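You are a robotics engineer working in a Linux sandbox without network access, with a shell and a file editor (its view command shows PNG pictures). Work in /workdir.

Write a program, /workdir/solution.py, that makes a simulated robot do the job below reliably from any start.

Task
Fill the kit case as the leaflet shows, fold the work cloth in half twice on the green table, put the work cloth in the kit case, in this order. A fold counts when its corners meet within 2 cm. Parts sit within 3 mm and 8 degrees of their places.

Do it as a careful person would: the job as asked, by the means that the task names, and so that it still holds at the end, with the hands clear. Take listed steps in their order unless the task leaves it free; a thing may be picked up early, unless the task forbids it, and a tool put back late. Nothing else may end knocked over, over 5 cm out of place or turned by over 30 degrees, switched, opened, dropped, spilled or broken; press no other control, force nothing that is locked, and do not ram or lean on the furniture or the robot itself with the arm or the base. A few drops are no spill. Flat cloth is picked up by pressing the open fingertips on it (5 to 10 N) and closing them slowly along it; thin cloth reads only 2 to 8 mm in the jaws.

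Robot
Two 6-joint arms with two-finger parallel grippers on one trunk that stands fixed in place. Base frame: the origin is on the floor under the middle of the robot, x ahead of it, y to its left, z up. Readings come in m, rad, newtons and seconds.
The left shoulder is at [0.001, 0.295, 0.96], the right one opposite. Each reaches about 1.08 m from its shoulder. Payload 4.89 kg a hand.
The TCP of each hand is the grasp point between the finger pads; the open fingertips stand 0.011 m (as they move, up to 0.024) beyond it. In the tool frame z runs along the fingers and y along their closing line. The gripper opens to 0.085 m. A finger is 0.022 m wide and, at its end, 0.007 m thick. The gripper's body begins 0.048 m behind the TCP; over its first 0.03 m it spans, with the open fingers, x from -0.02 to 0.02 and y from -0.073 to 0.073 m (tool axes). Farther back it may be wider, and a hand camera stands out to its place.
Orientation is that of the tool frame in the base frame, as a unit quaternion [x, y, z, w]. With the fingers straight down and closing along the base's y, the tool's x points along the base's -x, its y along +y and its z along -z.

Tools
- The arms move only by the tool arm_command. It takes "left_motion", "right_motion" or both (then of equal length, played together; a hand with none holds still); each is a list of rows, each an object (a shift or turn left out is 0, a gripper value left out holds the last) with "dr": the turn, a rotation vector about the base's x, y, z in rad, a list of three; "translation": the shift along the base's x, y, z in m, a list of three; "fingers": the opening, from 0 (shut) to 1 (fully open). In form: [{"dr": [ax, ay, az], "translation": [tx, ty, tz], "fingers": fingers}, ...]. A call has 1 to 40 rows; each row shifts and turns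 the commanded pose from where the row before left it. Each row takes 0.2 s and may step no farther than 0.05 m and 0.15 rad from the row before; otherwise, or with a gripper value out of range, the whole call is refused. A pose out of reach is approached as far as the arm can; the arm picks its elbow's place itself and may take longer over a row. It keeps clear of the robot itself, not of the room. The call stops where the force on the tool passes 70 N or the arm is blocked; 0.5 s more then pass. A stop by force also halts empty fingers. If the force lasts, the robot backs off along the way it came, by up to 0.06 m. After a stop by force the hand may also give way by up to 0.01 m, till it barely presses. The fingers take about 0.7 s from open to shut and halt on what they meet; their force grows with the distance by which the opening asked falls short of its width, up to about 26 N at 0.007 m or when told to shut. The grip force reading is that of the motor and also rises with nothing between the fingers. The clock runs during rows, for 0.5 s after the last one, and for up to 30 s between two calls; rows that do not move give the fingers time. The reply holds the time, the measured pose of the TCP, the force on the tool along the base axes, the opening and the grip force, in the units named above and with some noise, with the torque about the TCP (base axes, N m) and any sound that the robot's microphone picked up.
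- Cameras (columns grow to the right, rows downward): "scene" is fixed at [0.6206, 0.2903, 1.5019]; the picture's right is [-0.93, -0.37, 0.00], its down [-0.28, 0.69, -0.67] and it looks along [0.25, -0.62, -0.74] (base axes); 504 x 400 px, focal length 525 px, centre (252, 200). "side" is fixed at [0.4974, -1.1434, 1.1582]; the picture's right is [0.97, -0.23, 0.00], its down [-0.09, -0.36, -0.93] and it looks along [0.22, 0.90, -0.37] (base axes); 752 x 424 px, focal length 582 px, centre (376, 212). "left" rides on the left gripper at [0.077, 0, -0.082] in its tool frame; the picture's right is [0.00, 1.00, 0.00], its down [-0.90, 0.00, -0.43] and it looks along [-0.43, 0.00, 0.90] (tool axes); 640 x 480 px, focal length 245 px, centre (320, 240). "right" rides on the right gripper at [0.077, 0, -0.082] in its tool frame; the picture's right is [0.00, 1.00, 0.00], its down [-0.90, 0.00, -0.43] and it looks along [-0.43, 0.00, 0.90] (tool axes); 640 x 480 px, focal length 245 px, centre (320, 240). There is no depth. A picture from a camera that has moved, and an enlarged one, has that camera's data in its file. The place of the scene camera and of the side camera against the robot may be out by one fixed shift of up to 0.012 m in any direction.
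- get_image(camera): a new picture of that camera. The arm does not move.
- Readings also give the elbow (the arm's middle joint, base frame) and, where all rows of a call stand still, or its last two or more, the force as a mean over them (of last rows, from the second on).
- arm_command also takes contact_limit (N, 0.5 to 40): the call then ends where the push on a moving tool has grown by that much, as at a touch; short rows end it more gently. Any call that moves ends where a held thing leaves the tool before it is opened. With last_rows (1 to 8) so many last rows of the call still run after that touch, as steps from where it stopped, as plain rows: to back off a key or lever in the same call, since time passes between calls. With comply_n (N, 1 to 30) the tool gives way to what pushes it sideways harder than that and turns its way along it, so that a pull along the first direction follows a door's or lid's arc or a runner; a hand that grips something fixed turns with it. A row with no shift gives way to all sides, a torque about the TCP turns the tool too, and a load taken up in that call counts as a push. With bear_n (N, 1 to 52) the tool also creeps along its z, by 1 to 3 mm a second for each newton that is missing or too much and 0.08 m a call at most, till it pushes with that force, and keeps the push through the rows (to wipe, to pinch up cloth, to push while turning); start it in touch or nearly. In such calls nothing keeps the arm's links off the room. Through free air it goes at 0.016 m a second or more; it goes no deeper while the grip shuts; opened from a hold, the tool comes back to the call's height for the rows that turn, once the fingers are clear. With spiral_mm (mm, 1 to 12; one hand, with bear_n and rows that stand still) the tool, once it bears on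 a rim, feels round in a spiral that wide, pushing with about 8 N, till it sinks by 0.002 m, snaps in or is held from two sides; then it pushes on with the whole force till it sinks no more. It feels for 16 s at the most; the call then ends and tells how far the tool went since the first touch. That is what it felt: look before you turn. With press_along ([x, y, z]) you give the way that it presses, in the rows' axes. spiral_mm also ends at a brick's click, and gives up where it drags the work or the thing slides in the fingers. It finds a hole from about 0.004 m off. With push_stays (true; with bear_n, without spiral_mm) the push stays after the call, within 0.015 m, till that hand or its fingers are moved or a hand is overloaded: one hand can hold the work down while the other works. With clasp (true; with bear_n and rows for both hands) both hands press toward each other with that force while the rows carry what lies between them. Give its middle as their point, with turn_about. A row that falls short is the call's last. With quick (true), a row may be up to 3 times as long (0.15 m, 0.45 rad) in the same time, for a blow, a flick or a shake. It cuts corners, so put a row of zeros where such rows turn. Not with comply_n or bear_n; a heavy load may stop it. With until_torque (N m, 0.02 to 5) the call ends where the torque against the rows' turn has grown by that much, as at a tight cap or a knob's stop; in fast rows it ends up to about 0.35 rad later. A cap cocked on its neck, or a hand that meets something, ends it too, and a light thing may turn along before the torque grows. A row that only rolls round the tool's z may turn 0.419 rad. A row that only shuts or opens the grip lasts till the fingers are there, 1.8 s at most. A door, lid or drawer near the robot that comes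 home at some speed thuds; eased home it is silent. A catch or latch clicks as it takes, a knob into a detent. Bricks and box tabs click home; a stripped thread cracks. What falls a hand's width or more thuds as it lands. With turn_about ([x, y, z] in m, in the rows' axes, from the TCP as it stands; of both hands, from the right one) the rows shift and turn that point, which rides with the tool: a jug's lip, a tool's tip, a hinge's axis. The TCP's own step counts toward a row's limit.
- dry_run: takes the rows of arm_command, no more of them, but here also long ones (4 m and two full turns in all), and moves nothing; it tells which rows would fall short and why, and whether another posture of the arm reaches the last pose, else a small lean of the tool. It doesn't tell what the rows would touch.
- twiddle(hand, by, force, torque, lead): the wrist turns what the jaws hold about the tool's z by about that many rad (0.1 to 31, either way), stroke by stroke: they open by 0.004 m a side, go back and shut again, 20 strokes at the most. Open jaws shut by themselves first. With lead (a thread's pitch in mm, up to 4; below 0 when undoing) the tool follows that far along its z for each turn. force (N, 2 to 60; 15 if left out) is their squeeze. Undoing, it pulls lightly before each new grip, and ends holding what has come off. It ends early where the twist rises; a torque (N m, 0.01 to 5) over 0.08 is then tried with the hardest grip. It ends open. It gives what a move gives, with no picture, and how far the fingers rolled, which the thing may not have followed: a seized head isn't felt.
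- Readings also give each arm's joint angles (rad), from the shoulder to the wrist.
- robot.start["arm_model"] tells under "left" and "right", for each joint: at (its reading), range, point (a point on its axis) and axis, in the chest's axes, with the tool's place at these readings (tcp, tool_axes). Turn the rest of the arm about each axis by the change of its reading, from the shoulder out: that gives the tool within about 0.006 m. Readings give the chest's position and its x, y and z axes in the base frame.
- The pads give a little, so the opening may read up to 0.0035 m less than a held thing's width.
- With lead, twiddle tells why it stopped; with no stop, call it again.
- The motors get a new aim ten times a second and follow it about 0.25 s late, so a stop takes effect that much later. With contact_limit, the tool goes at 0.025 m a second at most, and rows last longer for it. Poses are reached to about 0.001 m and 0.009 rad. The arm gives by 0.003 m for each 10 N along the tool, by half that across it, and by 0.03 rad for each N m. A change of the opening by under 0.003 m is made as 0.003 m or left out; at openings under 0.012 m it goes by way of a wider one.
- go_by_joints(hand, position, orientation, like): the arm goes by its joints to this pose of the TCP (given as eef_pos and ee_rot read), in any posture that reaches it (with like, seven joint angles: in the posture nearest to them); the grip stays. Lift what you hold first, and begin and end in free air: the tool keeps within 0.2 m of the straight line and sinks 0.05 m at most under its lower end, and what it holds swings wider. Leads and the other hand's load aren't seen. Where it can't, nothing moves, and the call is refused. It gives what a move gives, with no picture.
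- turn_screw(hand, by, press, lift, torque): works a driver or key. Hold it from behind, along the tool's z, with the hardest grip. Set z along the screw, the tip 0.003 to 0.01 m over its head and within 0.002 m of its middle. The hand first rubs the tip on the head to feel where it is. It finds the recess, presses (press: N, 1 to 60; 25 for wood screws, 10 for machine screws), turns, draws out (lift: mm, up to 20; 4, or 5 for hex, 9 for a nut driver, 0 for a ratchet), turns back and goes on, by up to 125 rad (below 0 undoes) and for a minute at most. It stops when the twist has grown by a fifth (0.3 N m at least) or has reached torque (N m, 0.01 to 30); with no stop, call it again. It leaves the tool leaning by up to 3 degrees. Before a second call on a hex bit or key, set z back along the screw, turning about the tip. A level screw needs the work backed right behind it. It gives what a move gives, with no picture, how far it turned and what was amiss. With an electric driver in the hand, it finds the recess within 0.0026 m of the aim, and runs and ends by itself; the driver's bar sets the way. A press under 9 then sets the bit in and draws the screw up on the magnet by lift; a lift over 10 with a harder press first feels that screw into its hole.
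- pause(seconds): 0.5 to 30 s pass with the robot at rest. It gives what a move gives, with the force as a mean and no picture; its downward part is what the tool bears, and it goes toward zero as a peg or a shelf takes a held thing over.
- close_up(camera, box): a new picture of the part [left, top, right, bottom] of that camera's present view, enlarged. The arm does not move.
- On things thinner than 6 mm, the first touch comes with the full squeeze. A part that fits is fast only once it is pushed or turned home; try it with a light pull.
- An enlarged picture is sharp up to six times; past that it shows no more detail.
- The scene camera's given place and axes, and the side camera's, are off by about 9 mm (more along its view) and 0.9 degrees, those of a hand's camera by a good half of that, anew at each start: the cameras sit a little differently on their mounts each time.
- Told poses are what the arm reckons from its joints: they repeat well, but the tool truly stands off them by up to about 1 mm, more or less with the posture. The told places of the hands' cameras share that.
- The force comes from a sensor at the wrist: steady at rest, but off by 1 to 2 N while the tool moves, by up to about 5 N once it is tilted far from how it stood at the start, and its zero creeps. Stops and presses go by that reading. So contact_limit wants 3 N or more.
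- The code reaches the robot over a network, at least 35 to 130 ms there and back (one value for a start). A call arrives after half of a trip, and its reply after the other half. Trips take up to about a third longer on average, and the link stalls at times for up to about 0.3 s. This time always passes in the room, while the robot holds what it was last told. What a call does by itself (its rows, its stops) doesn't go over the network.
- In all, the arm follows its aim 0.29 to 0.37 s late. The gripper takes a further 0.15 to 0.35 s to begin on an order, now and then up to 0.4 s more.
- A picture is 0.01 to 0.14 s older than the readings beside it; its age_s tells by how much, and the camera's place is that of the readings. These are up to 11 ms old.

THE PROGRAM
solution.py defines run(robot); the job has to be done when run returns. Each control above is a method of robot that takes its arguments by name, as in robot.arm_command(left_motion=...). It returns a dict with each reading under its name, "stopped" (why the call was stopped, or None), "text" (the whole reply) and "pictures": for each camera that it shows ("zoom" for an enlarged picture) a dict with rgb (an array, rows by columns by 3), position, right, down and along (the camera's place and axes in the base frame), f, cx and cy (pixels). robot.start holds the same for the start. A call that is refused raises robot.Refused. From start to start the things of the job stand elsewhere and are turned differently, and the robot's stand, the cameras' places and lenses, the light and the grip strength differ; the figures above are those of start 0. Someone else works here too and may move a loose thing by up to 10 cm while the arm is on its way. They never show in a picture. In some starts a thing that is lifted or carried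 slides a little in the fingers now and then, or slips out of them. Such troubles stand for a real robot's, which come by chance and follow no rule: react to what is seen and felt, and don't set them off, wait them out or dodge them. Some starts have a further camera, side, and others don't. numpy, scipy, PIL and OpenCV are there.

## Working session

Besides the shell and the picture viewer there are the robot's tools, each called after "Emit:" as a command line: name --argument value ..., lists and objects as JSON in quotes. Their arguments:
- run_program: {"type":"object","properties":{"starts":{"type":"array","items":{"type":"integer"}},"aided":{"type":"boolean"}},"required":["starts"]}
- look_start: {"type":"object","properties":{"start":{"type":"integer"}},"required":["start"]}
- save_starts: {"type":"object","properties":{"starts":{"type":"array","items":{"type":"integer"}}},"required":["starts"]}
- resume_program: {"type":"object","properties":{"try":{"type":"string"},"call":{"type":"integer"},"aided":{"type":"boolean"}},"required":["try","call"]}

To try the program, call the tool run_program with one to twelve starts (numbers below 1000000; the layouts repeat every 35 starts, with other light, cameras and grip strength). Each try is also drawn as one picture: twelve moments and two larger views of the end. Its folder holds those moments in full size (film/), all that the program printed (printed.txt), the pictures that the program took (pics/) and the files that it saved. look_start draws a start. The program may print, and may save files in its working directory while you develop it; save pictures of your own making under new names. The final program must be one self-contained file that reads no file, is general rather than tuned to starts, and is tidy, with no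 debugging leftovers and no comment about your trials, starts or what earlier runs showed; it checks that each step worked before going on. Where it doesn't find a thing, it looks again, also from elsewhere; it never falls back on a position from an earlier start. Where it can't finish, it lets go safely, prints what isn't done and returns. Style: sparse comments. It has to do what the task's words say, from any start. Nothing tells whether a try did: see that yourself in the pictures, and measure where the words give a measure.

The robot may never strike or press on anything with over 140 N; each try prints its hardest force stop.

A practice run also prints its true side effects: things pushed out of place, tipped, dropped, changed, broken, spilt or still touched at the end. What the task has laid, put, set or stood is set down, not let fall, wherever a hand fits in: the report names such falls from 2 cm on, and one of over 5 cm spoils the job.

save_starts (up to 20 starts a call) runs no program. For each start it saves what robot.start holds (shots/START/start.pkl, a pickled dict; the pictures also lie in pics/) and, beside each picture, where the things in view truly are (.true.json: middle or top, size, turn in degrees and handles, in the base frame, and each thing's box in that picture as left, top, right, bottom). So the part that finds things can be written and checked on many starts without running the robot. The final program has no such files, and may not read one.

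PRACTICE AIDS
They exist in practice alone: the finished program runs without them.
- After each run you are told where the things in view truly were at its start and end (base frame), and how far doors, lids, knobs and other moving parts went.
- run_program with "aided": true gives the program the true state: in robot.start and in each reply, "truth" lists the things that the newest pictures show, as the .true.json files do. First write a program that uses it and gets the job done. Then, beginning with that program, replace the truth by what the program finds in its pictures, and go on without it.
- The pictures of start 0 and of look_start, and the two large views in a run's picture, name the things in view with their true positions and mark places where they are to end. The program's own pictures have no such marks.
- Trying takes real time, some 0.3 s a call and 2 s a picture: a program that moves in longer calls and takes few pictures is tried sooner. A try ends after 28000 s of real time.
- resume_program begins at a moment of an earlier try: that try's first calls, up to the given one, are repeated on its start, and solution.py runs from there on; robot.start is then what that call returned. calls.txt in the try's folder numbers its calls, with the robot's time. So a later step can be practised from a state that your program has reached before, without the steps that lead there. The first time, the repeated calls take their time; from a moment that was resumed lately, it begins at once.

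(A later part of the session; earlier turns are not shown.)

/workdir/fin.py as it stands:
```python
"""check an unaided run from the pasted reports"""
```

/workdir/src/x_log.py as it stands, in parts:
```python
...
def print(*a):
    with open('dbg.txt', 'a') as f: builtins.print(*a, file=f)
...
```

Emit:
run_program --starts '[110,111,112,113,114,115,116,117,118,119,120,121]'

```text
start 110: the program ran to its end; ended at 471 s after 296 calls; force stops 0; side effects: none; picture: runs/069_start110/film.png
truly, at the start (base frame, m): kit case middle [0.75, -0.205, 0.755], turned -95.0 degrees; amber bead tube middle [0.787, -0.031, 0.772], turned -91.0 degrees; rose kit spool middle [0.723, -0.029, 0.766], turned -91.0 degrees; mint kit spool middle [0.788, 0.035, 0.766], turned -91.0 degrees; blue bead tube middle [0.724, 0.037, 0.772], turned -91.0 degrees; clasp tin middle [0.651, -0.027, 0.759], turned -91.0 degrees; needle case middle [0.845, -0.031, 0.77], turned -91.0 degrees; glue stick middle [0.846, 0.035, 0.775], turned -91.0 degrees; wax block middle [0.652, 0.04, 0.76], turned -1.0 degrees; work cloth middle [0.825, -0.493, 0.741], its own corners [[0.713, -0.338, 0.741], [0.672, -0.595, 0.741], [0.93, -0.64, 0.741], [0.972, -0.384, 0.741]], 100% lying open; green table top [0.9, -0.045, 0.74], turned -90.0 degrees; kit case top [0.814, -0.211, 0.746], turned -95.0 degrees; goods tray middle [0.742, 0.003, 0.746], turned -91.0 degrees; teal t-shirt middle [0.757, 0.317, 0.762], its own corners (two of the hem, then the upper outer ends) [[0.706, 0.31, 0.745], [0.725, 0.319, 0.742], [0.795, 0.26, 0.741], [0.673, 0.395, 0.741]], the middle of its top edge [0.805, 0.361, 0.742], 23% lying open
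truly, at the end (base frame, m): kit case middle [0.752, -0.203, 0.755], turned -95.0 degrees; amber bead tube middle [0.697, -0.125, 0.774], turned -94.0 degrees; rose kit spool middle [0.693, -0.172, 0.768], turned -94.0 degrees; mint kit spool middle [0.689, -0.223, 0.768], turned -95.0 degrees; blue bead tube middle [0.685, -0.269, 0.774], turned -95.0 degrees; clasp tin middle [0.636, -0.125, 0.761], turned -95.0 degrees; needle case middle [0.631, -0.174, 0.772], turned -95.0 degrees; glue stick middle [0.629, -0.21, 0.777], turned -95.0 degrees; wax block middle [0.625, -0.258, 0.762], turned -95.0 degrees; work cloth middle [0.814, -0.207, 0.752], its own corners [[0.745, -0.262, 0.747], [0.746, -0.26, 0.752], [0.744, -0.264, 0.75], [0.75, -0.263, 0.749]], 27% lying open; green table top [0.9, -0.045, 0.74], turned -90.0 degrees; kit case top [0.816, -0.208, 0.746], turned -95.0 degrees; kit leaflet middle [1.094, -0.177, 0.873], turned -93.0 degrees; goods tray middle [0.742, 0.003, 0.746], turned -91.0 degrees; teal t-shirt middle [0.757, 0.317, 0.762], its own corners (two of the hem, then the upper outer ends) [[0.706, 0.31, 0.745], [0.725, 0.319, 0.742], [0.795, 0.26, 0.741], [0.673, 0.395, 0.741]], the middle of its top edge [0.805, 0.361, 0.742], 23% lying open
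The kit case is filled, and the folded cloth lies in it.

start 111: the program ran to its end; ended at 498 s after 299 calls; force stops 0; side effects: none; picture: runs/069_start111/film.png
truly, at the start (base frame, m): kit case middle [0.791, -0.212, 0.755], turned -98.0 degrees; amber bead tube middle [0.816, -0.031, 0.772], turned -91.0 degrees; rose kit spool middle [0.752, -0.03, 0.766], turned -91.0 degrees; mint kit spool middle [0.817, 0.035, 0.766], turned -91.0 degrees; blue bead tube middle [0.753, 0.036, 0.772], turned -91.0 degrees; clasp tin middle [0.68, -0.027, 0.759], turned -91.0 degrees; needle case middle [0.874, -0.032, 0.77], turned -91.0 degrees; glue stick middle [0.875, 0.034, 0.775], turned -91.0 degrees; wax block middle [0.681, 0.04, 0.76], turned -1.0 degrees; work cloth middle [0.766, -0.481, 0.741], its own corners [[0.633, -0.345, 0.741], [0.629, -0.605, 0.741], [0.892, -0.613, 0.741], [0.896, -0.352, 0.741]], 100% lying open; green table top [0.9, -0.045, 0.74], turned -90.0 degrees; kit case top [0.854, -0.221, 0.746], turned -98.0 degrees; goods tray middle [0.77, 0.003, 0.746], turned -91.0 degrees; teal t-shirt middle [0.757, 0.317, 0.762], its own corners (two of the hem, then the upper outer ends) [[0.706, 0.31, 0.745], [0.725, 0.319, 0.742], [0.795, 0.26, 0.741], [0.673, 0.395, 0.741]], the middle of its top edge [0.805, 0.361, 0.742], 23% lying open
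truly, at the end (base frame, m): kit case middle [0.801, -0.208, 0.755], turned -99.0 degrees; amber bead tube middle [0.752, -0.127, 0.774], turned -100.0 degrees; rose kit spool middle [0.745, -0.173, 0.768], turned -101.0 degrees; mint kit spool middle [0.736, -0.224, 0.768], turned -99.0 degrees; blue bead tube middle [0.729, -0.269, 0.774], turned -103.0 degrees; clasp tin middle [0.691, -0.122, 0.761], turned -101.0 degrees; needle case middle [0.683, -0.171, 0.772], turned -101.0 degrees; glue stick middle [0.677, -0.207, 0.777], turned -100.0 degrees; wax block middle [0.67, -0.254, 0.762], turned -99.0 degrees; work cloth middle [0.866, -0.22, 0.751], its own corners [[0.793, -0.271, 0.747], [0.791, -0.265, 0.752], [0.791, -0.266, 0.75], [0.799, -0.274, 0.748]], 27% lying open; green table top [0.9, -0.045, 0.74], turned -90.0 degrees; kit case top [0.864, -0.219, 0.746], turned -99.0 degrees; kit leaflet middle [1.105, -0.17, 0.873], turned -91.0 degrees; goods tray middle [0.77, 0.003, 0.746], turned -91.0 degrees; teal t-shirt middle [0.757, 0.317, 0.762], its own corners (two of the hem, then the upper outer ends) [[0.706, 0.31, 0.745], [0.725, 0.319, 0.742], [0.795, 0.26, 0.741], [0.673, 0.395, 0.741]], the middle of its top edge [0.805, 0.361, 0.742], 23% lying open
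The kit case is filled, and the folded cloth lies in it.

start 112: the program ran to its end; ended at 478 s after 301 calls; force stops 0; side effects: none; picture: runs/069_start112/film.png
truly, at the start (base frame, m): kit case middle [0.766, -0.241, 0.755], turned -90.0 degrees; amber bead tube middle [0.801, -0.083, 0.772], turned -90.0 degrees; rose kit spool middle [0.737, -0.083, 0.766], turned -90.0 degrees; mint kit spool middle [0.801, -0.017, 0.766], turned -90.0 degrees; blue bead tube middle [0.737, -0.017, 0.772], turned -90.0 degrees; clasp tin middle [0.665, -0.082, 0.759], turned -90.0 degrees; needle case middle [0.859, -0.083, 0.77], turned -90.0 degrees; glue stick middle [0.859, -0.017, 0.775], turned -90.0 degrees; wax block middle [0.665, -0.015, 0.76], turned 0.0 degrees; work cloth middle [0.761, -0.55, 0.741], its own corners [[0.627, -0.414, 0.741], [0.625, -0.675, 0.741], [0.887, -0.681, 0.741], [0.89, -0.421, 0.741]], 100% lying open; green table top [0.9, -0.095, 0.74], turned -90.0 degrees; kit case top [0.83, -0.241, 0.746], turned -90.0 degrees; goods tray middle [0.755, -0.05, 0.746], turned -90.0 degrees
truly, at the end (base frame, m): kit case middle [0.77, -0.237, 0.755], turned -90.0 degrees; amber bead tube middle [0.709, -0.164, 0.774], turned -90.0 degrees; rose kit spool middle [0.709, -0.211, 0.768], turned -90.0 degrees; mint kit spool middle [0.709, -0.262, 0.768], turned -91.0 degrees; blue bead tube middle [0.709, -0.309, 0.774], turned -90.0 degrees; clasp tin middle [0.648, -0.168, 0.761], turned -90.0 degrees; needle case middle [0.648, -0.219, 0.772], turned -90.0 degrees; glue stick middle [0.648, -0.254, 0.777], turned -89.0 degrees; wax block middle [0.648, -0.303, 0.762], turned -90.0 degrees; work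 cloth middle [0.838, -0.233, 0.751], its own corners [[0.773, -0.294, 0.747], [0.774, -0.288, 0.752], [0.772, -0.295, 0.75], [0.778, -0.294, 0.749]], 27% lying open; green table top [0.9, -0.095, 0.74], turned -90.0 degrees; kit case top [0.834, -0.237, 0.746], turned -90.0 degrees; kit leaflet middle [1.081, -0.291, 0.873], turned -96.0 degrees; goods tray middle [0.755, -0.05, 0.746], turned -90.0 degrees; teal t-shirt middle [0.757, 0.267, 0.762], its own corners (two of the hem, then the upper outer ends) [[0.706, 0.26, 0.745], [0.725, 0.269, 0.742], [0.795, 0.21, 0.741], [0.673, 0.345, 0.741]], the middle of its top edge [0.805, 0.311, 0.742], 23% lying open
The kit case is filled, and the folded cloth lies in it.

start 113: the program ran to its end; ended at 442 s after 283 calls; force stops 0; side effects: none; picture: runs/069_start113/film.png
truly, at the start (base frame, m): kit case middle [0.783, -0.14, 0.755], turned -90.0 degrees; amber bead tube middle [0.79, 0.02, 0.772], turned -88.0 degrees; rose kit spool middle [0.726, 0.018, 0.766], turned -88.0 degrees; mint kit spool middle [0.787, 0.086, 0.766], turned -88.0 degrees; blue bead tube middle [0.723, 0.084, 0.772], turned -88.0 degrees; clasp tin middle [0.654, 0.016, 0.759], turned -88.0 degrees; needle case middle [0.848, 0.023, 0.77], turned -88.0 degrees; glue stick middle [0.845, 0.089, 0.775], turned -88.0 degrees; wax block middle [0.651, 0.083, 0.76], turned 2.0 degrees; work cloth middle [0.836, -0.446, 0.741], its own corners [[0.689, -0.324, 0.741], [0.713, -0.584, 0.741], [0.975, -0.562, 0.741], [0.951, -0.303, 0.741]], 100% lying open; green table top [0.9, 0.005, 0.74], turned -90.0 degrees; kit case top [0.847, -0.141, 0.746], turned -90.0 degrees; goods tray middle [0.742,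 0.051, 0.746], turned -88.0 degrees; teal t-shirt middle [0.758, 0.367, 0.762], its own corners (two of the hem, then the upper outer ends) [[0.706, 0.36, 0.745], [0.725, 0.368, 0.742], [0.795, 0.309, 0.741], [0.673, 0.445, 0.741]], the middle of its top edge [0.805, 0.411, 0.742], 23% lying open
truly, at the end (base frame, m): kit case middle [0.781, -0.138, 0.755], turned -90.0 degrees; amber bead tube middle [0.719, -0.065, 0.774], turned -90.0 degrees; rose kit spool middle [0.719, -0.112, 0.768], turned -90.0 degrees; mint kit spool middle [0.719, -0.164, 0.768], turned -90.0 degrees; blue bead tube middle [0.719, -0.209, 0.774], turned -90.0 degrees; clasp tin middle [0.659, -0.07, 0.761], turned -90.0 degrees; needle case middle [0.658, -0.12, 0.772], turned -90.0 degrees; glue stick middle [0.658, -0.156, 0.777], turned -90.0 degrees; wax block middle [0.658, -0.204, 0.762], turned -89.0 degrees; work cloth middle [0.845, -0.135, 0.752], its own corners [[0.782, -0.199, 0.747], [0.783, -0.191, 0.752], [0.781, -0.197, 0.751], [0.784, -0.198, 0.749]], 27% lying open; green table top [0.9, 0.005, 0.74], turned -90.0 degrees; kit case top [0.845, -0.138, 0.746], turned -90.0 degrees; kit leaflet middle [1.075, -0.001, 0.873], turned -91.0 degrees; goods tray middle [0.742, 0.051, 0.746], turned -88.0 degrees; teal t-shirt middle [0.758, 0.367, 0.762], its own corners (two of the hem, then the upper outer ends) [[0.706, 0.36, 0.745], [0.725, 0.368, 0.742], [0.795, 0.309, 0.741], [0.673, 0.445, 0.741]], the middle of its top edge [0.805, 0.411, 0.742], 23% lying open
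The kit case is filled, and the folded cloth lies in it.

start 114: the program ran to its end; ended at 474 s after 292 calls; force stops 0; side effects: none; picture: runs/069_start114/film.png
truly, at the start (base frame, m): kit case middle [0.787, -0.198, 0.755], turned -88.0 degrees; amber bead tube middle [0.801, -0.033, 0.772], turned -90.0 degrees; rose kit spool middle [0.737, -0.033, 0.766], turned -90.0 degrees; mint kit spool middle [0.801, 0.033, 0.766], turned -90.0 degrees; blue bead tube middle [0.737, 0.033, 0.772], turned -90.0 degrees; clasp tin middle [0.665, -0.032, 0.759], turned -90.0 degrees; needle case middle [0.859, -0.033, 0.77], turned -90.0 degrees; glue stick middle [0.859, 0.033, 0.775], turned -90.0 degrees; wax block middle [0.665, 0.035, 0.76], turned 0.0 degrees; work cloth middle [0.803, -0.477, 0.741], its own corners [[0.644, -0.37, 0.741], [0.693, -0.626, 0.741], [0.952, -0.58, 0.741], [0.903, -0.325, 0.741]], 100% lying open; green table top [0.9, -0.045, 0.74], turned -90.0 degrees; kit case top [0.851, -0.196, 0.746], turned -88.0 degrees; goods tray middle [0.755, 0.0, 0.746], turned -90.0 degrees; teal t-shirt middle [0.757, 0.317, 0.762], its own corners (two of the hem, then the upper outer ends) [[0.706, 0.31, 0.745], [0.725, 0.319, 0.742], [0.795, 0.26, 0.741], [0.673, 0.395, 0.741]], the middle of its top edge [0.805, 0.361, 0.742], 23% lying open; calculator middle [0.45, -0.78, 0.81], turned 174.0 degrees
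truly, at the end (base frame, m): kit case middle [0.794, -0.194, 0.755], turned -89.0 degrees; amber bead tube middle [0.732, -0.122, 0.774], turned -90.0 degrees; rose kit spool middle [0.733, -0.169, 0.768], turned -89.0 degrees; mint kit spool middle [0.733, -0.221, 0.768], turned -89.0 degrees; blue bead tube middle [0.733, -0.267, 0.774], turned -91.0 degrees; clasp tin middle [0.671, -0.128, 0.761], turned -88.0 degrees; needle case middle [0.671, -0.177, 0.772], turned -90.0 degrees; glue stick middle [0.672, -0.213, 0.777], turned -90.0 degrees; wax block middle [0.672, -0.262, 0.762], turned -89.0 degrees; work cloth middle [0.859, -0.191, 0.751], its own corners [[0.794, -0.254, 0.747], [0.797, -0.246, 0.752], [0.795, -0.254, 0.751], [0.798, -0.254, 0.749]], 26% lying open; green table top [0.9, -0.045, 0.74], turned -90.0 degrees; kit case top [0.858, -0.194, 0.746], turned -89.0 degrees; kit leaflet middle [1.11, -0.091, 0.873], turned -92.0 degrees; goods tray middle [0.755, 0.0, 0.746], turned -90.0 degrees; teal t-shirt middle [0.757, 0.317, 0.762], its own corners (two of the hem, then the upper outer ends) [[0.706, 0.31, 0.745], [0.725, 0.319, 0.742], [0.795, 0.26, 0.741], [0.673, 0.395, 0.741]], the middle of its top edge [0.805, 0.361, 0.742], 23% lying open
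The kit case is filled, and the folded cloth lies in it.

start 115: the program ran to its end; ended at 450 s after 286 calls; force stops 0; side effects: none; picture: runs/069_start115/film.png
truly, at the start (base frame, m): kit case middle [0.78, -0.146, 0.755], turned -93.0 degrees; amber bead tube middle [0.801, 0.017, 0.772], turned -90.0 degrees; rose kit spool middle [0.737, 0.017, 0.766], turned -90.0 degrees; mint kit spool middle [0.801, 0.083, 0.766], turned -90.0 degrees; blue bead tube middle [0.737, 0.083, 0.772], turned -90.0 degrees; clasp tin middle [0.665, 0.018, 0.759], turned -90.0 degrees; needle case middle [0.859, 0.017, 0.77], turned -90.0 degrees; glue stick middle [0.859, 0.083, 0.775], turned -90.0 degrees; wax block middle [0.665, 0.085, 0.76], turned 0.0 degrees; work cloth middle [0.735, -0.424, 0.741], its own corners [[0.613, -0.277, 0.741], [0.589, -0.536, 0.741], [0.85, -0.564, 0.741], [0.874, -0.305, 0.741]], 100% lying open; green table top [0.9, 0.005, 0.74], turned -90.0 degrees; kit case top [0.844, -0.15, 0.746], turned -93.0 degrees; goods tray middle [0.755, 0.05, 0.746], turned -90.0 degrees; calculator middle [0.45, -0.73, 0.81], turned 174.0 degrees; teal t-shirt middle [0.757, 0.367, 0.762], its own corners (two of the hem, then the upper outer ends) [[0.706, 0.36, 0.745], [0.725, 0.369, 0.742], [0.795, 0.31, 0.741], [0.673, 0.445, 0.741]], the middle of its top edge [0.805, 0.411, 0.742], 23% lying open
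truly, at the end (base frame, m): kit case middle [0.783, -0.142, 0.755], turned -93.0 degrees; amber bead tube middle [0.726, -0.066, 0.774], turned -94.0 degrees; rose kit spool middle [0.724, -0.113, 0.768], turned -94.0 degrees; mint kit spool middle [0.72, -0.164, 0.768], turned -93.0 degrees; blue bead tube middle [0.718, -0.21, 0.774], turned -93.0 degrees; clasp tin middle [0.665, -0.068, 0.761], turned -94.0 degrees; needle case middle [0.662, -0.117, 0.772], turned -92.0 degrees; glue stick middle [0.66, -0.153, 0.777], turned -93.0 degrees; wax block middle [0.657, -0.201, 0.762], turned -93.0 degrees; work cloth middle [0.849, -0.143, 0.751], its own corners [[0.781, -0.201, 0.747], [0.779, -0.197, 0.752], [0.78, -0.199, 0.751], [0.789, -0.203, 0.749]], 27% lying open; green table top [0.9, 0.005, 0.74], turned -90.0 degrees; kit case top [0.847, -0.146, 0.746], turned -93.0 degrees; kit leaflet middle [1.105, -0.136, 0.873], turned -87.0 degrees; goods tray middle [0.755, 0.05, 0.746], turned -90.0 degrees; teal t-shirt middle [0.757, 0.367, 0.762], its own corners (two of the hem, then the upper outer ends) [[0.706, 0.36, 0.745], [0.725, 0.369, 0.742], [0.795, 0.31, 0.741], [0.673, 0.445, 0.741]], the middle of its top edge [0.805, 0.411, 0.742], 23% lying open
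The kit case is filled, and the folded cloth lies in it.

start 116: the program ran to its end; ended at 456 s after 300 calls; force stops 0; side effects: none; picture: runs/069_start116/film.png
truly, at the start (base frame, m): kit case middle [0.778, -0.158, 0.755], turned -89.0 degrees; amber bead tube middle [0.806, 0.018, 0.772], turned -94.0 degrees; rose kit spool middle [0.742, 0.022, 0.766], turned -94.0 degrees; mint kit spool middle [0.81, 0.084, 0.766], turned -94.0 degrees; blue bead tube middle [0.747, 0.088, 0.772], turned -94.0 degrees; clasp tin middle [0.671, 0.028, 0.759], turned -94.0 degrees; needle case middle [0.864, 0.014, 0.77], turned -94.0 degrees; glue stick middle [0.868, 0.08, 0.775], turned -94.0 degrees; wax block middle [0.675, 0.095, 0.76], turned -4.0 degrees; work cloth middle [0.795, -0.442, 0.741], its own corners [[0.672, -0.296, 0.741], [0.65, -0.555, 0.741], [0.911, -0.581, 0.741], [0.934, -0.322, 0.741]], 100% lying open; green table top [0.9, 0.005, 0.74], turned -90.0 degrees; kit case top [0.842, -0.157, 0.746], turned -89.0 degrees; goods tray middle [0.762, 0.054, 0.746], turned -94.0 degrees; teal t-shirt middle [0.757, 0.367, 0.762], its own corners (two of the hem, then the upper outer ends) [[0.706, 0.36, 0.745], [0.725, 0.369, 0.742], [0.795, 0.31, 0.741], [0.673, 0.445, 0.741]], the middle of its top edge [0.805, 0.411, 0.742], 23% lying open; calculator middle [0.45, -0.73, 0.81], turned 174.0 degrees
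truly, at the end (base frame, m): kit case middle [0.779, -0.155, 0.755], turned -89.0 degrees; amber bead tube middle [0.716, -0.084, 0.774], turned -88.0 degrees; rose kit spool middle [0.717, -0.13, 0.768], turned -89.0 degrees; mint kit spool middle [0.718, -0.182, 0.768], turned -89.0 degrees; blue bead tube middle [0.719, -0.228, 0.774], turned -89.0 degrees; clasp tin middle [0.655, -0.089, 0.761], turned -89.0 degrees; needle case middle [0.655, -0.14, 0.772], turned -88.0 degrees; glue stick middle [0.657, -0.175, 0.777], turned -88.0 degrees; wax block middle [0.658, -0.224, 0.762], turned -89.0 degrees; work cloth middle [0.844, -0.151, 0.751], its own corners [[0.781, -0.214, 0.747], [0.779, -0.21, 0.752], [0.78, -0.213, 0.751], [0.789, -0.214, 0.749]], 27% lying open; green table top [0.9, 0.005, 0.74], turned -90.0 degrees; kit case top [0.843, -0.154, 0.746], turned -89.0 degrees; kit leaflet middle [1.087, -0.157, 0.873], turned -82.0 degrees; goods tray middle [0.762, 0.054, 0.746], turned -94.0 degrees; teal t-shirt middle [0.757, 0.367, 0.762], its own corners (two of the hem, then the upper outer ends) [[0.706, 0.36, 0.745], [0.725, 0.369, 0.742], [0.795, 0.31, 0.741], [0.673, 0.445, 0.741]], the middle of its top edge [0.805, 0.411, 0.742], 23% lying open
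The kit case is filled, and the folded cloth lies in it.

start 117: the program ran to its end; ended at 436 s after 283 calls; force stops 0; side effects: none; picture: runs/069_start117/film.png
truly, at the start (base frame, m): kit case middle [0.752, -0.158, 0.755], turned -93.0 degrees; amber bead tube middle [0.836, 0.016, 0.772], turned -85.0 degrees; rose kit spool middle [0.772, 0.011, 0.766], turned -85.0 degrees; mint kit spool middle [0.83, 0.082, 0.766], turned -85.0 degrees; blue bead tube middle [0.766, 0.076, 0.772], turned -85.0 degrees; clasp tin middle [0.7, 0.006, 0.759], turned -85.0 degrees; needle case middle [0.893, 0.021, 0.77], turned -85.0 degrees; glue stick middle [0.888, 0.087, 0.775], turned -85.0 degrees; wax block middle [0.694, 0.072, 0.76], turned 5.0 degrees; work cloth middle [0.707, -0.404, 0.741], its own corners [[0.573, -0.269, 0.741], [0.571, -0.529, 0.741], [0.834, -0.535, 0.741], [0.836, -0.274, 0.741]], 100% lying open; green table top [0.9, 0.005, 0.74], turned -90.0 degrees; kit case top [0.816, -0.161, 0.746], turned -93.0 degrees; goods tray middle [0.787, 0.045, 0.746], turned -85.0 degrees; teal t-shirt middle [0.757, 0.367, 0.762], its own corners (two of the hem, then the upper outer ends) [[0.706, 0.36, 0.745], [0.725, 0.369, 0.742], [0.795, 0.31, 0.741], [0.673, 0.445, 0.741]], the middle of its top edge [0.805, 0.411, 0.742], 23% lying open; calculator middle [0.45, -0.73, 0.81], turned 174.0 degrees
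truly, at the end (base frame, m): kit case middle [0.755, -0.154, 0.755], turned -93.0 degrees; amber bead tube middle [0.697, -0.079, 0.774], turned -93.0 degrees; rose kit spool middle [0.695, -0.125, 0.768], turned -93.0 degrees; mint kit spool middle [0.693, -0.177, 0.768], turned -93.0 degrees; blue bead tube middle [0.69, -0.223, 0.774], turned -92.0 degrees; clasp tin middle [0.636, -0.08, 0.761], turned -94.0 degrees; needle case middle [0.633, -0.13, 0.772], turned -93.0 degrees; glue stick middle [0.632, -0.166, 0.777], turned -93.0 degrees; wax block middle [0.63, -0.215, 0.762], turned -93.0 degrees; work cloth middle [0.819, -0.154, 0.751], its own corners [[0.755, -0.214, 0.747], [0.751, -0.211, 0.752], [0.753, -0.213, 0.751], [0.762, -0.216, 0.749]], 28% lying open; green table top [0.9, 0.005, 0.74], turned -90.0 degrees; kit case top [0.819, -0.156, 0.746], turned -93.0 degrees; kit leaflet middle [1.071, -0.057, 0.873], turned -90.0 degrees; goods tray middle [0.787, 0.045, 0.746], turned -85.0 degrees; teal t-shirt middle [0.757, 0.367, 0.762], its own corners (two of the hem, then the upper outer ends) [[0.706, 0.36, 0.745], [0.725, 0.369, 0.742], [0.795, 0.31, 0.741], [0.673, 0.445, 0.741]], the middle of its top edge [0.805, 0.411, 0.742], 23% lying open
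The kit case is filled, and the folded cloth lies in it.

start 118: the program ran to its end; ended at 423 s after 283 calls; force stops 0; side effects: none; picture: runs/069_start118/film.png
truly, at the start (base frame, m): kit case middle [0.747, -0.139, 0.755], turned -91.0 degrees; amber bead tube middle [0.801, 0.017, 0.772], turned -90.0 degrees; rose kit spool middle [0.737, 0.017, 0.766], turned -90.0 degrees; mint kit spool middle [0.801, 0.083, 0.766], turned -90.0 degrees; blue bead tube middle [0.737, 0.083, 0.772], turned -90.0 degrees; clasp tin middle [0.665, 0.018, 0.759], turned -90.0 degrees; needle case middle [0.859, 0.017, 0.77], turned -90.0 degrees; glue stick middle [0.859, 0.083, 0.775], turned -90.0 degrees; wax block middle [0.665, 0.085, 0.76], turned 0.0 degrees; work cloth middle [0.831, -0.413, 0.741], its own corners [[0.707, -0.268, 0.741], [0.686, -0.528, 0.741], [0.948, -0.552, 0.741], [0.968, -0.292, 0.741]], 100% lying open; green table top [0.9, 0.005, 0.74], turned -90.0 degrees; kit case top [0.811, -0.14, 0.746], turned -91.0 degrees; goods tray middle [0.755, 0.05, 0.746], turned -90.0 degrees
truly, at the end (base frame, m): kit case middle [0.744, -0.137, 0.755], turned -90.0 degrees; amber bead tube middle [0.683, -0.065, 0.774], turned -91.0 degrees; rose kit spool middle [0.683, -0.111, 0.768], turned -90.0 degrees; mint kit spool middle [0.682, -0.163, 0.768], turned -90.0 degrees; blue bead tube middle [0.682, -0.209, 0.774], turned -93.0 degrees; clasp tin middle [0.622, -0.069, 0.761], turned -89.0 degrees; needle case middle [0.621, -0.119, 0.772], turned -88.0 degrees; glue stick middle [0.622, -0.155, 0.777], turned -90.0 degrees; wax block middle [0.621, -0.203, 0.762], turned -91.0 degrees; work cloth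 middle [0.807, -0.132, 0.751], its own corners [[0.744, -0.194, 0.747], [0.747, -0.191, 0.752], [0.743, -0.196, 0.751], [0.749, -0.196, 0.748]], 27% lying open; green table top [0.9, 0.005, 0.74], turned -90.0 degrees; kit case top [0.808, -0.138, 0.746], turned -90.0 degrees; goods tray middle [0.755, 0.05, 0.746], turned -90.0 degrees; kit leaflet middle [1.102, -0.089, 0.873], turned -94.0 degrees; teal t-shirt middle [0.758, 0.367, 0.762], its own corners (two of the hem, then the upper outer ends) [[0.706, 0.36, 0.745], [0.725, 0.368, 0.742], [0.795, 0.309, 0.741], [0.673, 0.445, 0.741]], the middle of its top edge [0.805, 0.411, 0.742], 23% lying open
The kit case is filled, and the folded cloth lies in it.

start 119: the program ran to its end; ended at 491 s after 301 calls; force stops 0; side effects: none; picture: runs/069_start119/film.png
truly, at the start (base frame, m): kit case middle [0.842, -0.213, 0.755], turned -95.0 degrees; amber bead tube middle [0.866, -0.032, 0.772], turned -88.0 degrees; rose kit spool middle [0.802, -0.035, 0.766], turned -88.0 degrees; mint kit spool middle [0.863, 0.034, 0.766], turned -88.0 degrees; blue bead tube middle [0.799, 0.031, 0.772], turned -88.0 degrees; clasp tin middle [0.73, -0.037, 0.759], turned -88.0 degrees; needle case middle [0.924, -0.03, 0.77], turned -88.0 degrees; glue stick middle [0.921, 0.036, 0.775], turned -88.0 degrees; wax block middle [0.727, 0.03, 0.76], turned 2.0 degrees; work cloth middle [0.789, -0.461, 0.741], its own corners [[0.654, -0.326, 0.741], [0.653, -0.586, 0.741], [0.916, -0.591, 0.741], [0.917, -0.331, 0.741]], 100% lying open; green table top [0.95, -0.045, 0.74], turned -90.0 degrees; kit case top [0.905, -0.218, 0.746], turned -95.0 degrees; goods tray middle [0.819,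 -0.001, 0.746], turned -88.0 degrees; teal t-shirt middle [0.808, 0.317, 0.762], its own corners (two of the hem, then the upper outer ends) [[0.756, 0.31, 0.745], [0.775, 0.318, 0.742], [0.845, 0.259, 0.741], [0.723, 0.395, 0.741]], the middle of its top edge [0.855, 0.361, 0.742], 23% lying open
truly, at the end (base frame, m): kit case middle [0.845, -0.21, 0.755], turned -94.0 degrees; amber bead tube middle [0.789, -0.133, 0.774], turned -95.0 degrees; rose kit spool middle [0.786, -0.179, 0.768], turned -95.0 degrees; mint kit spool middle [0.782, -0.231, 0.768], turned -94.0 degrees; blue bead tube middle [0.778, -0.276, 0.774], turned -94.0 degrees; clasp tin middle [0.728, -0.133, 0.761], turned -94.0 degrees; needle case middle [0.724, -0.182, 0.772], turned -94.0 degrees; glue stick middle [0.721, -0.219, 0.777], turned -96.0 degrees; wax block middle [0.718, -0.266, 0.762], turned -94.0 degrees; work cloth middle [0.909, -0.21, 0.751], its own corners [[0.842, -0.268, 0.747], [0.842, -0.267, 0.752], [0.842, -0.269, 0.751], [0.849, -0.269, 0.749]], 28% lying open; green table top [0.95, -0.045, 0.74], turned -90.0 degrees; kit case top [0.909, -0.215, 0.746], turned -94.0 degrees; kit leaflet middle [1.133, -0.155, 0.873], turned -87.0 degrees; goods tray middle [0.819, -0.001, 0.746], turned -88.0 degrees
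The kit case is filled, and the folded cloth lies in it.

start 120: the program ran to its end; ended at 466 s after 289 calls; force stops 0; side effects: none; picture: runs/069_start120/film.png
truly, at the start (base frame, m): kit case middle [0.775, -0.151, 0.755], turned -95.0 degrees; amber bead tube middle [0.835, 0.022, 0.772], turned -88.0 degrees; rose kit spool middle [0.771, 0.02, 0.766], turned -88.0 degrees; mint kit spool middle [0.833, 0.088, 0.766], turned -88.0 degrees; blue bead tube middle [0.769, 0.086, 0.772], turned -88.0 degrees; clasp tin middle [0.699, 0.019, 0.759], turned -88.0 degrees; needle case middle [0.893, 0.024, 0.77], turned -88.0 degrees; glue stick middle [0.891, 0.09, 0.775], turned -88.0 degrees; wax block middle [0.697, 0.086, 0.76], turned 2.0 degrees; work cloth middle [0.766, -0.431, 0.741], its own corners [[0.633, -0.295, 0.741], [0.629, -0.555, 0.741], [0.892, -0.563, 0.741], [0.896, -0.302, 0.741]], 100% lying open; green table top [0.9, 0.005, 0.74], turned -90.0 degrees; kit case top [0.839, -0.157, 0.746], turned -95.0 degrees; goods tray middle [0.788, 0.054, 0.746], turned -88.0 degrees; teal t-shirt middle [0.757, 0.367, 0.762], its own corners (two of the hem, then the upper outer ends) [[0.706, 0.36, 0.745], [0.725, 0.369, 0.742], [0.795, 0.31, 0.741], [0.673, 0.445, 0.741]], the middle of its top edge [0.805, 0.411, 0.742], 23% lying open; calculator middle [0.45, -0.73, 0.81], turned 174.0 degrees
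truly, at the end (base frame, m): kit case middle [0.781, -0.149, 0.755], turned -95.0 degrees; amber bead tube middle [0.726, -0.072, 0.774], turned -97.0 degrees; rose kit spool middle [0.723, -0.118, 0.768], turned -95.0 degrees; mint kit spool middle [0.718, -0.17, 0.768], turned -94.0 degrees; blue bead tube middle [0.714, -0.216, 0.774], turned -99.0 degrees; clasp tin middle [0.665, -0.071, 0.761], turned -95.0 degrees; needle case middle [0.661, -0.121, 0.772], turned -96.0 degrees; glue stick middle [0.658, -0.156, 0.777], turned -95.0 degrees; wax block middle [0.654, -0.206, 0.762], turned -95.0 degrees; work cloth middle [0.845, -0.154, 0.751], its own corners [[0.777, -0.212, 0.747], [0.775, -0.206, 0.752], [0.776, -0.208, 0.75], [0.784, -0.213, 0.749]], 27% lying open; green table top [0.9, 0.005, 0.74], turned -90.0 degrees; kit case top [0.845, -0.155, 0.746], turned -95.0 degrees; kit leaflet middle [1.104, -0.084, 0.873], turned -93.0 degrees; goods tray middle [0.788, 0.054, 0.746], turned -88.0 degrees; teal t-shirt middle [0.757, 0.367, 0.762], its own corners (two of the hem, then the upper outer ends) [[0.706, 0.36, 0.745], [0.725, 0.369, 0.742], [0.795, 0.31, 0.741], [0.673, 0.445, 0.741]], the middle of its top edge [0.805, 0.411, 0.742], 23% lying open
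The kit case is filled, and the folded cloth lies in it.

start 121: the program ran to its end; ended at 460 s after 300 calls; force stops 0; side effects: none; picture: runs/069_start121/film.png
truly, at the start (base frame, m): kit case middle [0.824, -0.199, 0.755], turned -93.0 degrees; amber bead tube middle [0.828, -0.036, 0.772], turned -89.0 degrees; rose kit spool middle [0.764, -0.037, 0.766], turned -89.0 degrees; mint kit spool middle [0.828, 0.03, 0.766], turned -89.0 degrees; blue bead tube middle [0.764, 0.029, 0.772], turned -89.0 degrees; clasp tin middle [0.692, -0.036, 0.759], turned -89.0 degrees; needle case middle [0.886, -0.035, 0.77], turned -89.0 degrees; glue stick middle [0.886, 0.031, 0.775], turned -89.0 degrees; wax block middle [0.692, 0.031, 0.76], turned 1.0 degrees; work cloth middle [0.762, -0.482, 0.741], its own corners [[0.62, -0.354, 0.741], [0.632, -0.614, 0.741], [0.894, -0.606, 0.741], [0.883, -0.346, 0.741]], 100% lying open; green table top [0.95, -0.045, 0.74], turned -90.0 degrees; kit case top [0.888, -0.202, 0.746], turned -93.0 degrees; goods tray middle [0.782, -0.004, 0.746], turned -89.0 degrees; calculator middle [0.5, -0.78, 0.81], turned 174.0 degrees
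truly, at the end (base frame, m): kit case middle [0.823, -0.196, 0.755], turned -93.0 degrees; amber bead tube middle [0.765, -0.119, 0.774], turned -93.0 degrees; rose kit spool middle [0.763, -0.166, 0.768], turned -94.0 degrees; mint kit spool middle [0.76, -0.217, 0.768], turned -93.0 degrees; blue bead tube middle [0.756, -0.263, 0.774], turned -94.0 degrees; clasp tin middle [0.704, -0.12, 0.761], turned -94.0 degrees; needle case middle [0.701, -0.17, 0.772], turned -93.0 degrees; glue stick middle [0.699, -0.207, 0.777], turned -93.0 degrees; wax block middle [0.696, -0.255, 0.762], turned -93.0 degrees; work cloth middle [0.886, -0.199, 0.751], its own corners [[0.82, -0.258, 0.747], [0.818, -0.252, 0.752], [0.817, -0.255, 0.751], [0.825, -0.259, 0.748]], 27% lying open; green table top [0.95, -0.045, 0.74], turned -90.0 degrees; kit case top [0.887, -0.199, 0.746], turned -93.0 degrees; kit leaflet middle [1.127, -0.171, 0.873], turned -88.0 degrees; goods tray middle [0.782, -0.004, 0.746], turned -89.0 degrees
The kit case is filled, and the folded cloth lies in it.
```

```bash
cd /workdir && rm fin.py; cat > chk.py <<'EOF'
import numpy as np, sys
# per line: start, case x y yaw, amber, rose, mint, blue, tin, needle, glue, wax (x y), 4 corners (x y z), cloth middle
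POCK=np.array([(-62,72),(-62,26),(-62,-26),(-62,-72),(-123,68),(-123,18),(-123,-18),(-123,-67)])
for l in sys.stdin:
    v=np.array(l.split(),float); c=v[1:3]; a=np.radians(v[3]+90); R=np.array([[np.cos(a),-np.sin(a)],[np.sin(a),np.cos(a)]])
    e=np.linalg.norm((v[4:20].reshape(-1,2)-c)@R-POCK,axis=1); C=v[20:32].reshape(4,3)
    print(int(v[0]),'parts max %.1f'%e.max(),'corners %.1f'%np.linalg.norm(C[:,None]-C,axis=2).max(),'cloth off bay middle',((v[32:34]-c)@R-[64,0]).round())
EOF
python3 chk.py <<'EOF'
110 752 -203 -95 697 -125 693 -172 689 -223 685 -269 636 -125 631 -174 629 -210 625 -258 745 -262 747 746 -260 752 744 -264 750 750 -263 749 814 -207
111 801 -208 -99 752 -127 745 -173 736 -224 729 -269 691 -122 683 -171 677 -207 670 -254 793 -271 747 791 -265 752 791 -266 750 799 -274 748 866 -220
112 770 -237 -90 709 -164 709 -211 709 -262 709 -309 648 -168 648 -219 648 -254 648 -303 773 -294 747 774 -288 752 772 -295 750 778 -294 749 838 -233
113 781 -138 -90 719 -65 719 -112 719 -164 719 -209 659 -70 658 -120 658 -156 658 -204 782 -199 747 783 -191 752 781 -197 751 784 -198 749 845 -135
114 794 -194 -89 732 -122 733 -169 733 -221 733 -267 671 -128 671 -177 672 -213 672 -262 794 -254 747 797 -246 752 795 -254 751 798 -254 749 859 -191
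115 783 -142 -93 726 -66 724 -113 720 -164 718 -210 665 -68 662 -117 660 -153 657 -201 781 -201 747 779 -197 752 780 -199 751 789 -203 749 849 -143
116 779 -155 -89 716 -84 717 -130 718 -182 719 -228 655 -89 655 -140 657 -175 658 -224 781 -214 747 779 -210 752 780 -213 751 789 -214 749 844 -151
117 755 -154 -93 697 -79 695 -125 693 -177 690 -223 636 -80 633 -130 632 -166 630 -215 755 -214 747 751 -211 752 753 -213 751 762 -216 749 819 -154
118 744 -137 -90 683 -65 683 -111 682 -163 682 -209 622 -69 621 -119 622 -155 621 -203 744 -194 747 747 -191 752 743 -196 751 749 -196 748 807 -132
119 845 -210 -94 789 -133 786 -179 782 -231 778 -276 728 -133 724 -182 721 -219 718 -266 842 -268 747 842 -267 752 842 -269 751 849 -269 749 909 -210
120 781 -149 -95 726 -72 723 -118 718 -170 714 -216 665 -71 661 -121 658 -156 654 -206 777 -212 747 775 -206 752 776 -208 750 784 -213 749 845 -154
121 823 -196 -93 765 -119 763 -166 760 -217 756 -263 704 -120 701 -170 699 -207 696 -255 820 -258 747 818 -252 752 817 -255 751 825 -259 748 886 -199
EOF
```

```text
110 parts max 1.7 corners 6.2 cloth off bay middle [-2.  1.]
111 parts max 1.3 corners 12.7 cloth off bay middle [ 2. -2.]
112 parts max 1.4 corners 7.9 cloth off bay middle [4. 4.]
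113 parts max 1.0 corners 9.5 cloth off bay middle [0. 3.]
114 parts max 1.7 corners 9.9 cloth off bay middle [1. 2.]
115 parts max 1.6 corners 12.0 cloth off bay middle [2. 2.]
116 parts max 1.1 corners 11.2 cloth off bay middle [1. 3.]
117 parts max 1.4 corners 12.4 cloth off bay middle [-0.  3.]
118 parts max 1.0 corners 6.7 cloth off bay middle [-1.  5.]
119 parts max 2.3 corners 7.9 cloth off bay middle [-0.  4.]
120 parts max 1.7 corners 11.8 cloth off bay middle [0. 1.]
121 parts max 2.1 corners 10.7 cloth off bay middle [-1.  0.]
```

View /workdir/runs/069_start111/film.png

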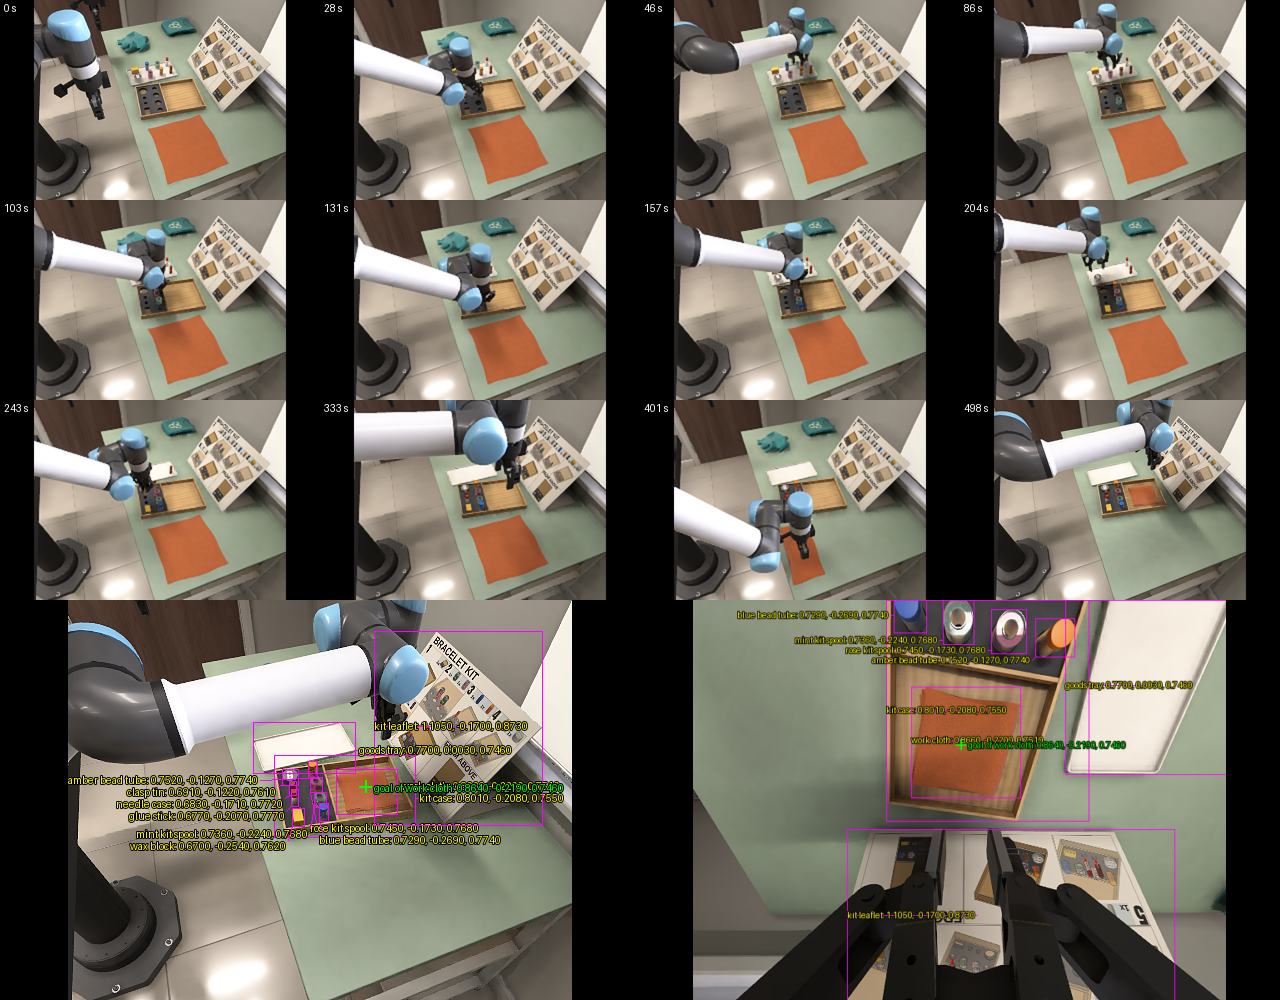

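```bash
cd /workdir && md5sum solution.py old/solution_069.py && wc -l solution.py && grep -n "area" solution.py && cat chk.py && ls
```

```text
5d9ecc5a913326d86a56da83d9f3fd3b  solution.py
5d9ecc5a913326d86a56da83d9f3fd3b  old/solution_069.py
1424 solution.py
636:        self.area = cv2.contourArea(points.astype(np.float32))
import numpy as np, sys
# per line: start, case x y yaw, amber, rose, mint, blue, tin, needle, glue, wax (x y), 4 corners (x y z), cloth middle
POCK=np.array([(-62,72),(-62,26),(-62,-26),(-62,-72),(-123,68),(-123,18),(-123,-18),(-123,-67)])
for l in sys.stdin:
    v=np.array(l.split(),float); c=v[1:3]; a=np.radians(v[3]+90); R=np.array([[np.cos(a),-np.sin(a)],[np.sin(a),np.cos(a)]])
    e=np.linalg.norm((v[4:20].reshape(-1,2)-c)@R-POCK,axis=1); C=v[20:32].reshape(4,3)
    print(int(v[0]),'parts max %.1f'%e.max(),'corners %.1f'%np.linalg.norm(C[:,None]-C,axis=2).max(),'cloth off bay middle',((v[32:34]-c)@R-[64,0]).round())
all.txt
an.py
base.py
cal.pkl
chk.py
cl.py
dat.py
dev.py
f0.py
fa.py
final.sh
gains.pkl
ids.py
lib0.py
m2.py
mk.sh
mont.py
mounts.pkl
old
pics
rect.py
runs
shots
sm.py
solution.py
src
start0
t1.py
t10.py
t11.py
t12.py
t13.py
t14.py
t15.py
t16.py
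t17.py
t18.py
t19.py
t2.py
t20.py
t21.py
t22.py
t23.py
t24.py
t25.py
t26.py
t27.py
t28.py
t29.py
t3.py
t30.py
t31.py
t32.py
t33.py
t34.py
t35.py
t36.py
t37.py
t38.py
t39.py
t4.py
t40.py
t41.py
t42.py
t43.py
t44.py
t45.py
t5.py
t6.py
t7.py
t8.py
t9.py
tm.py
v
```

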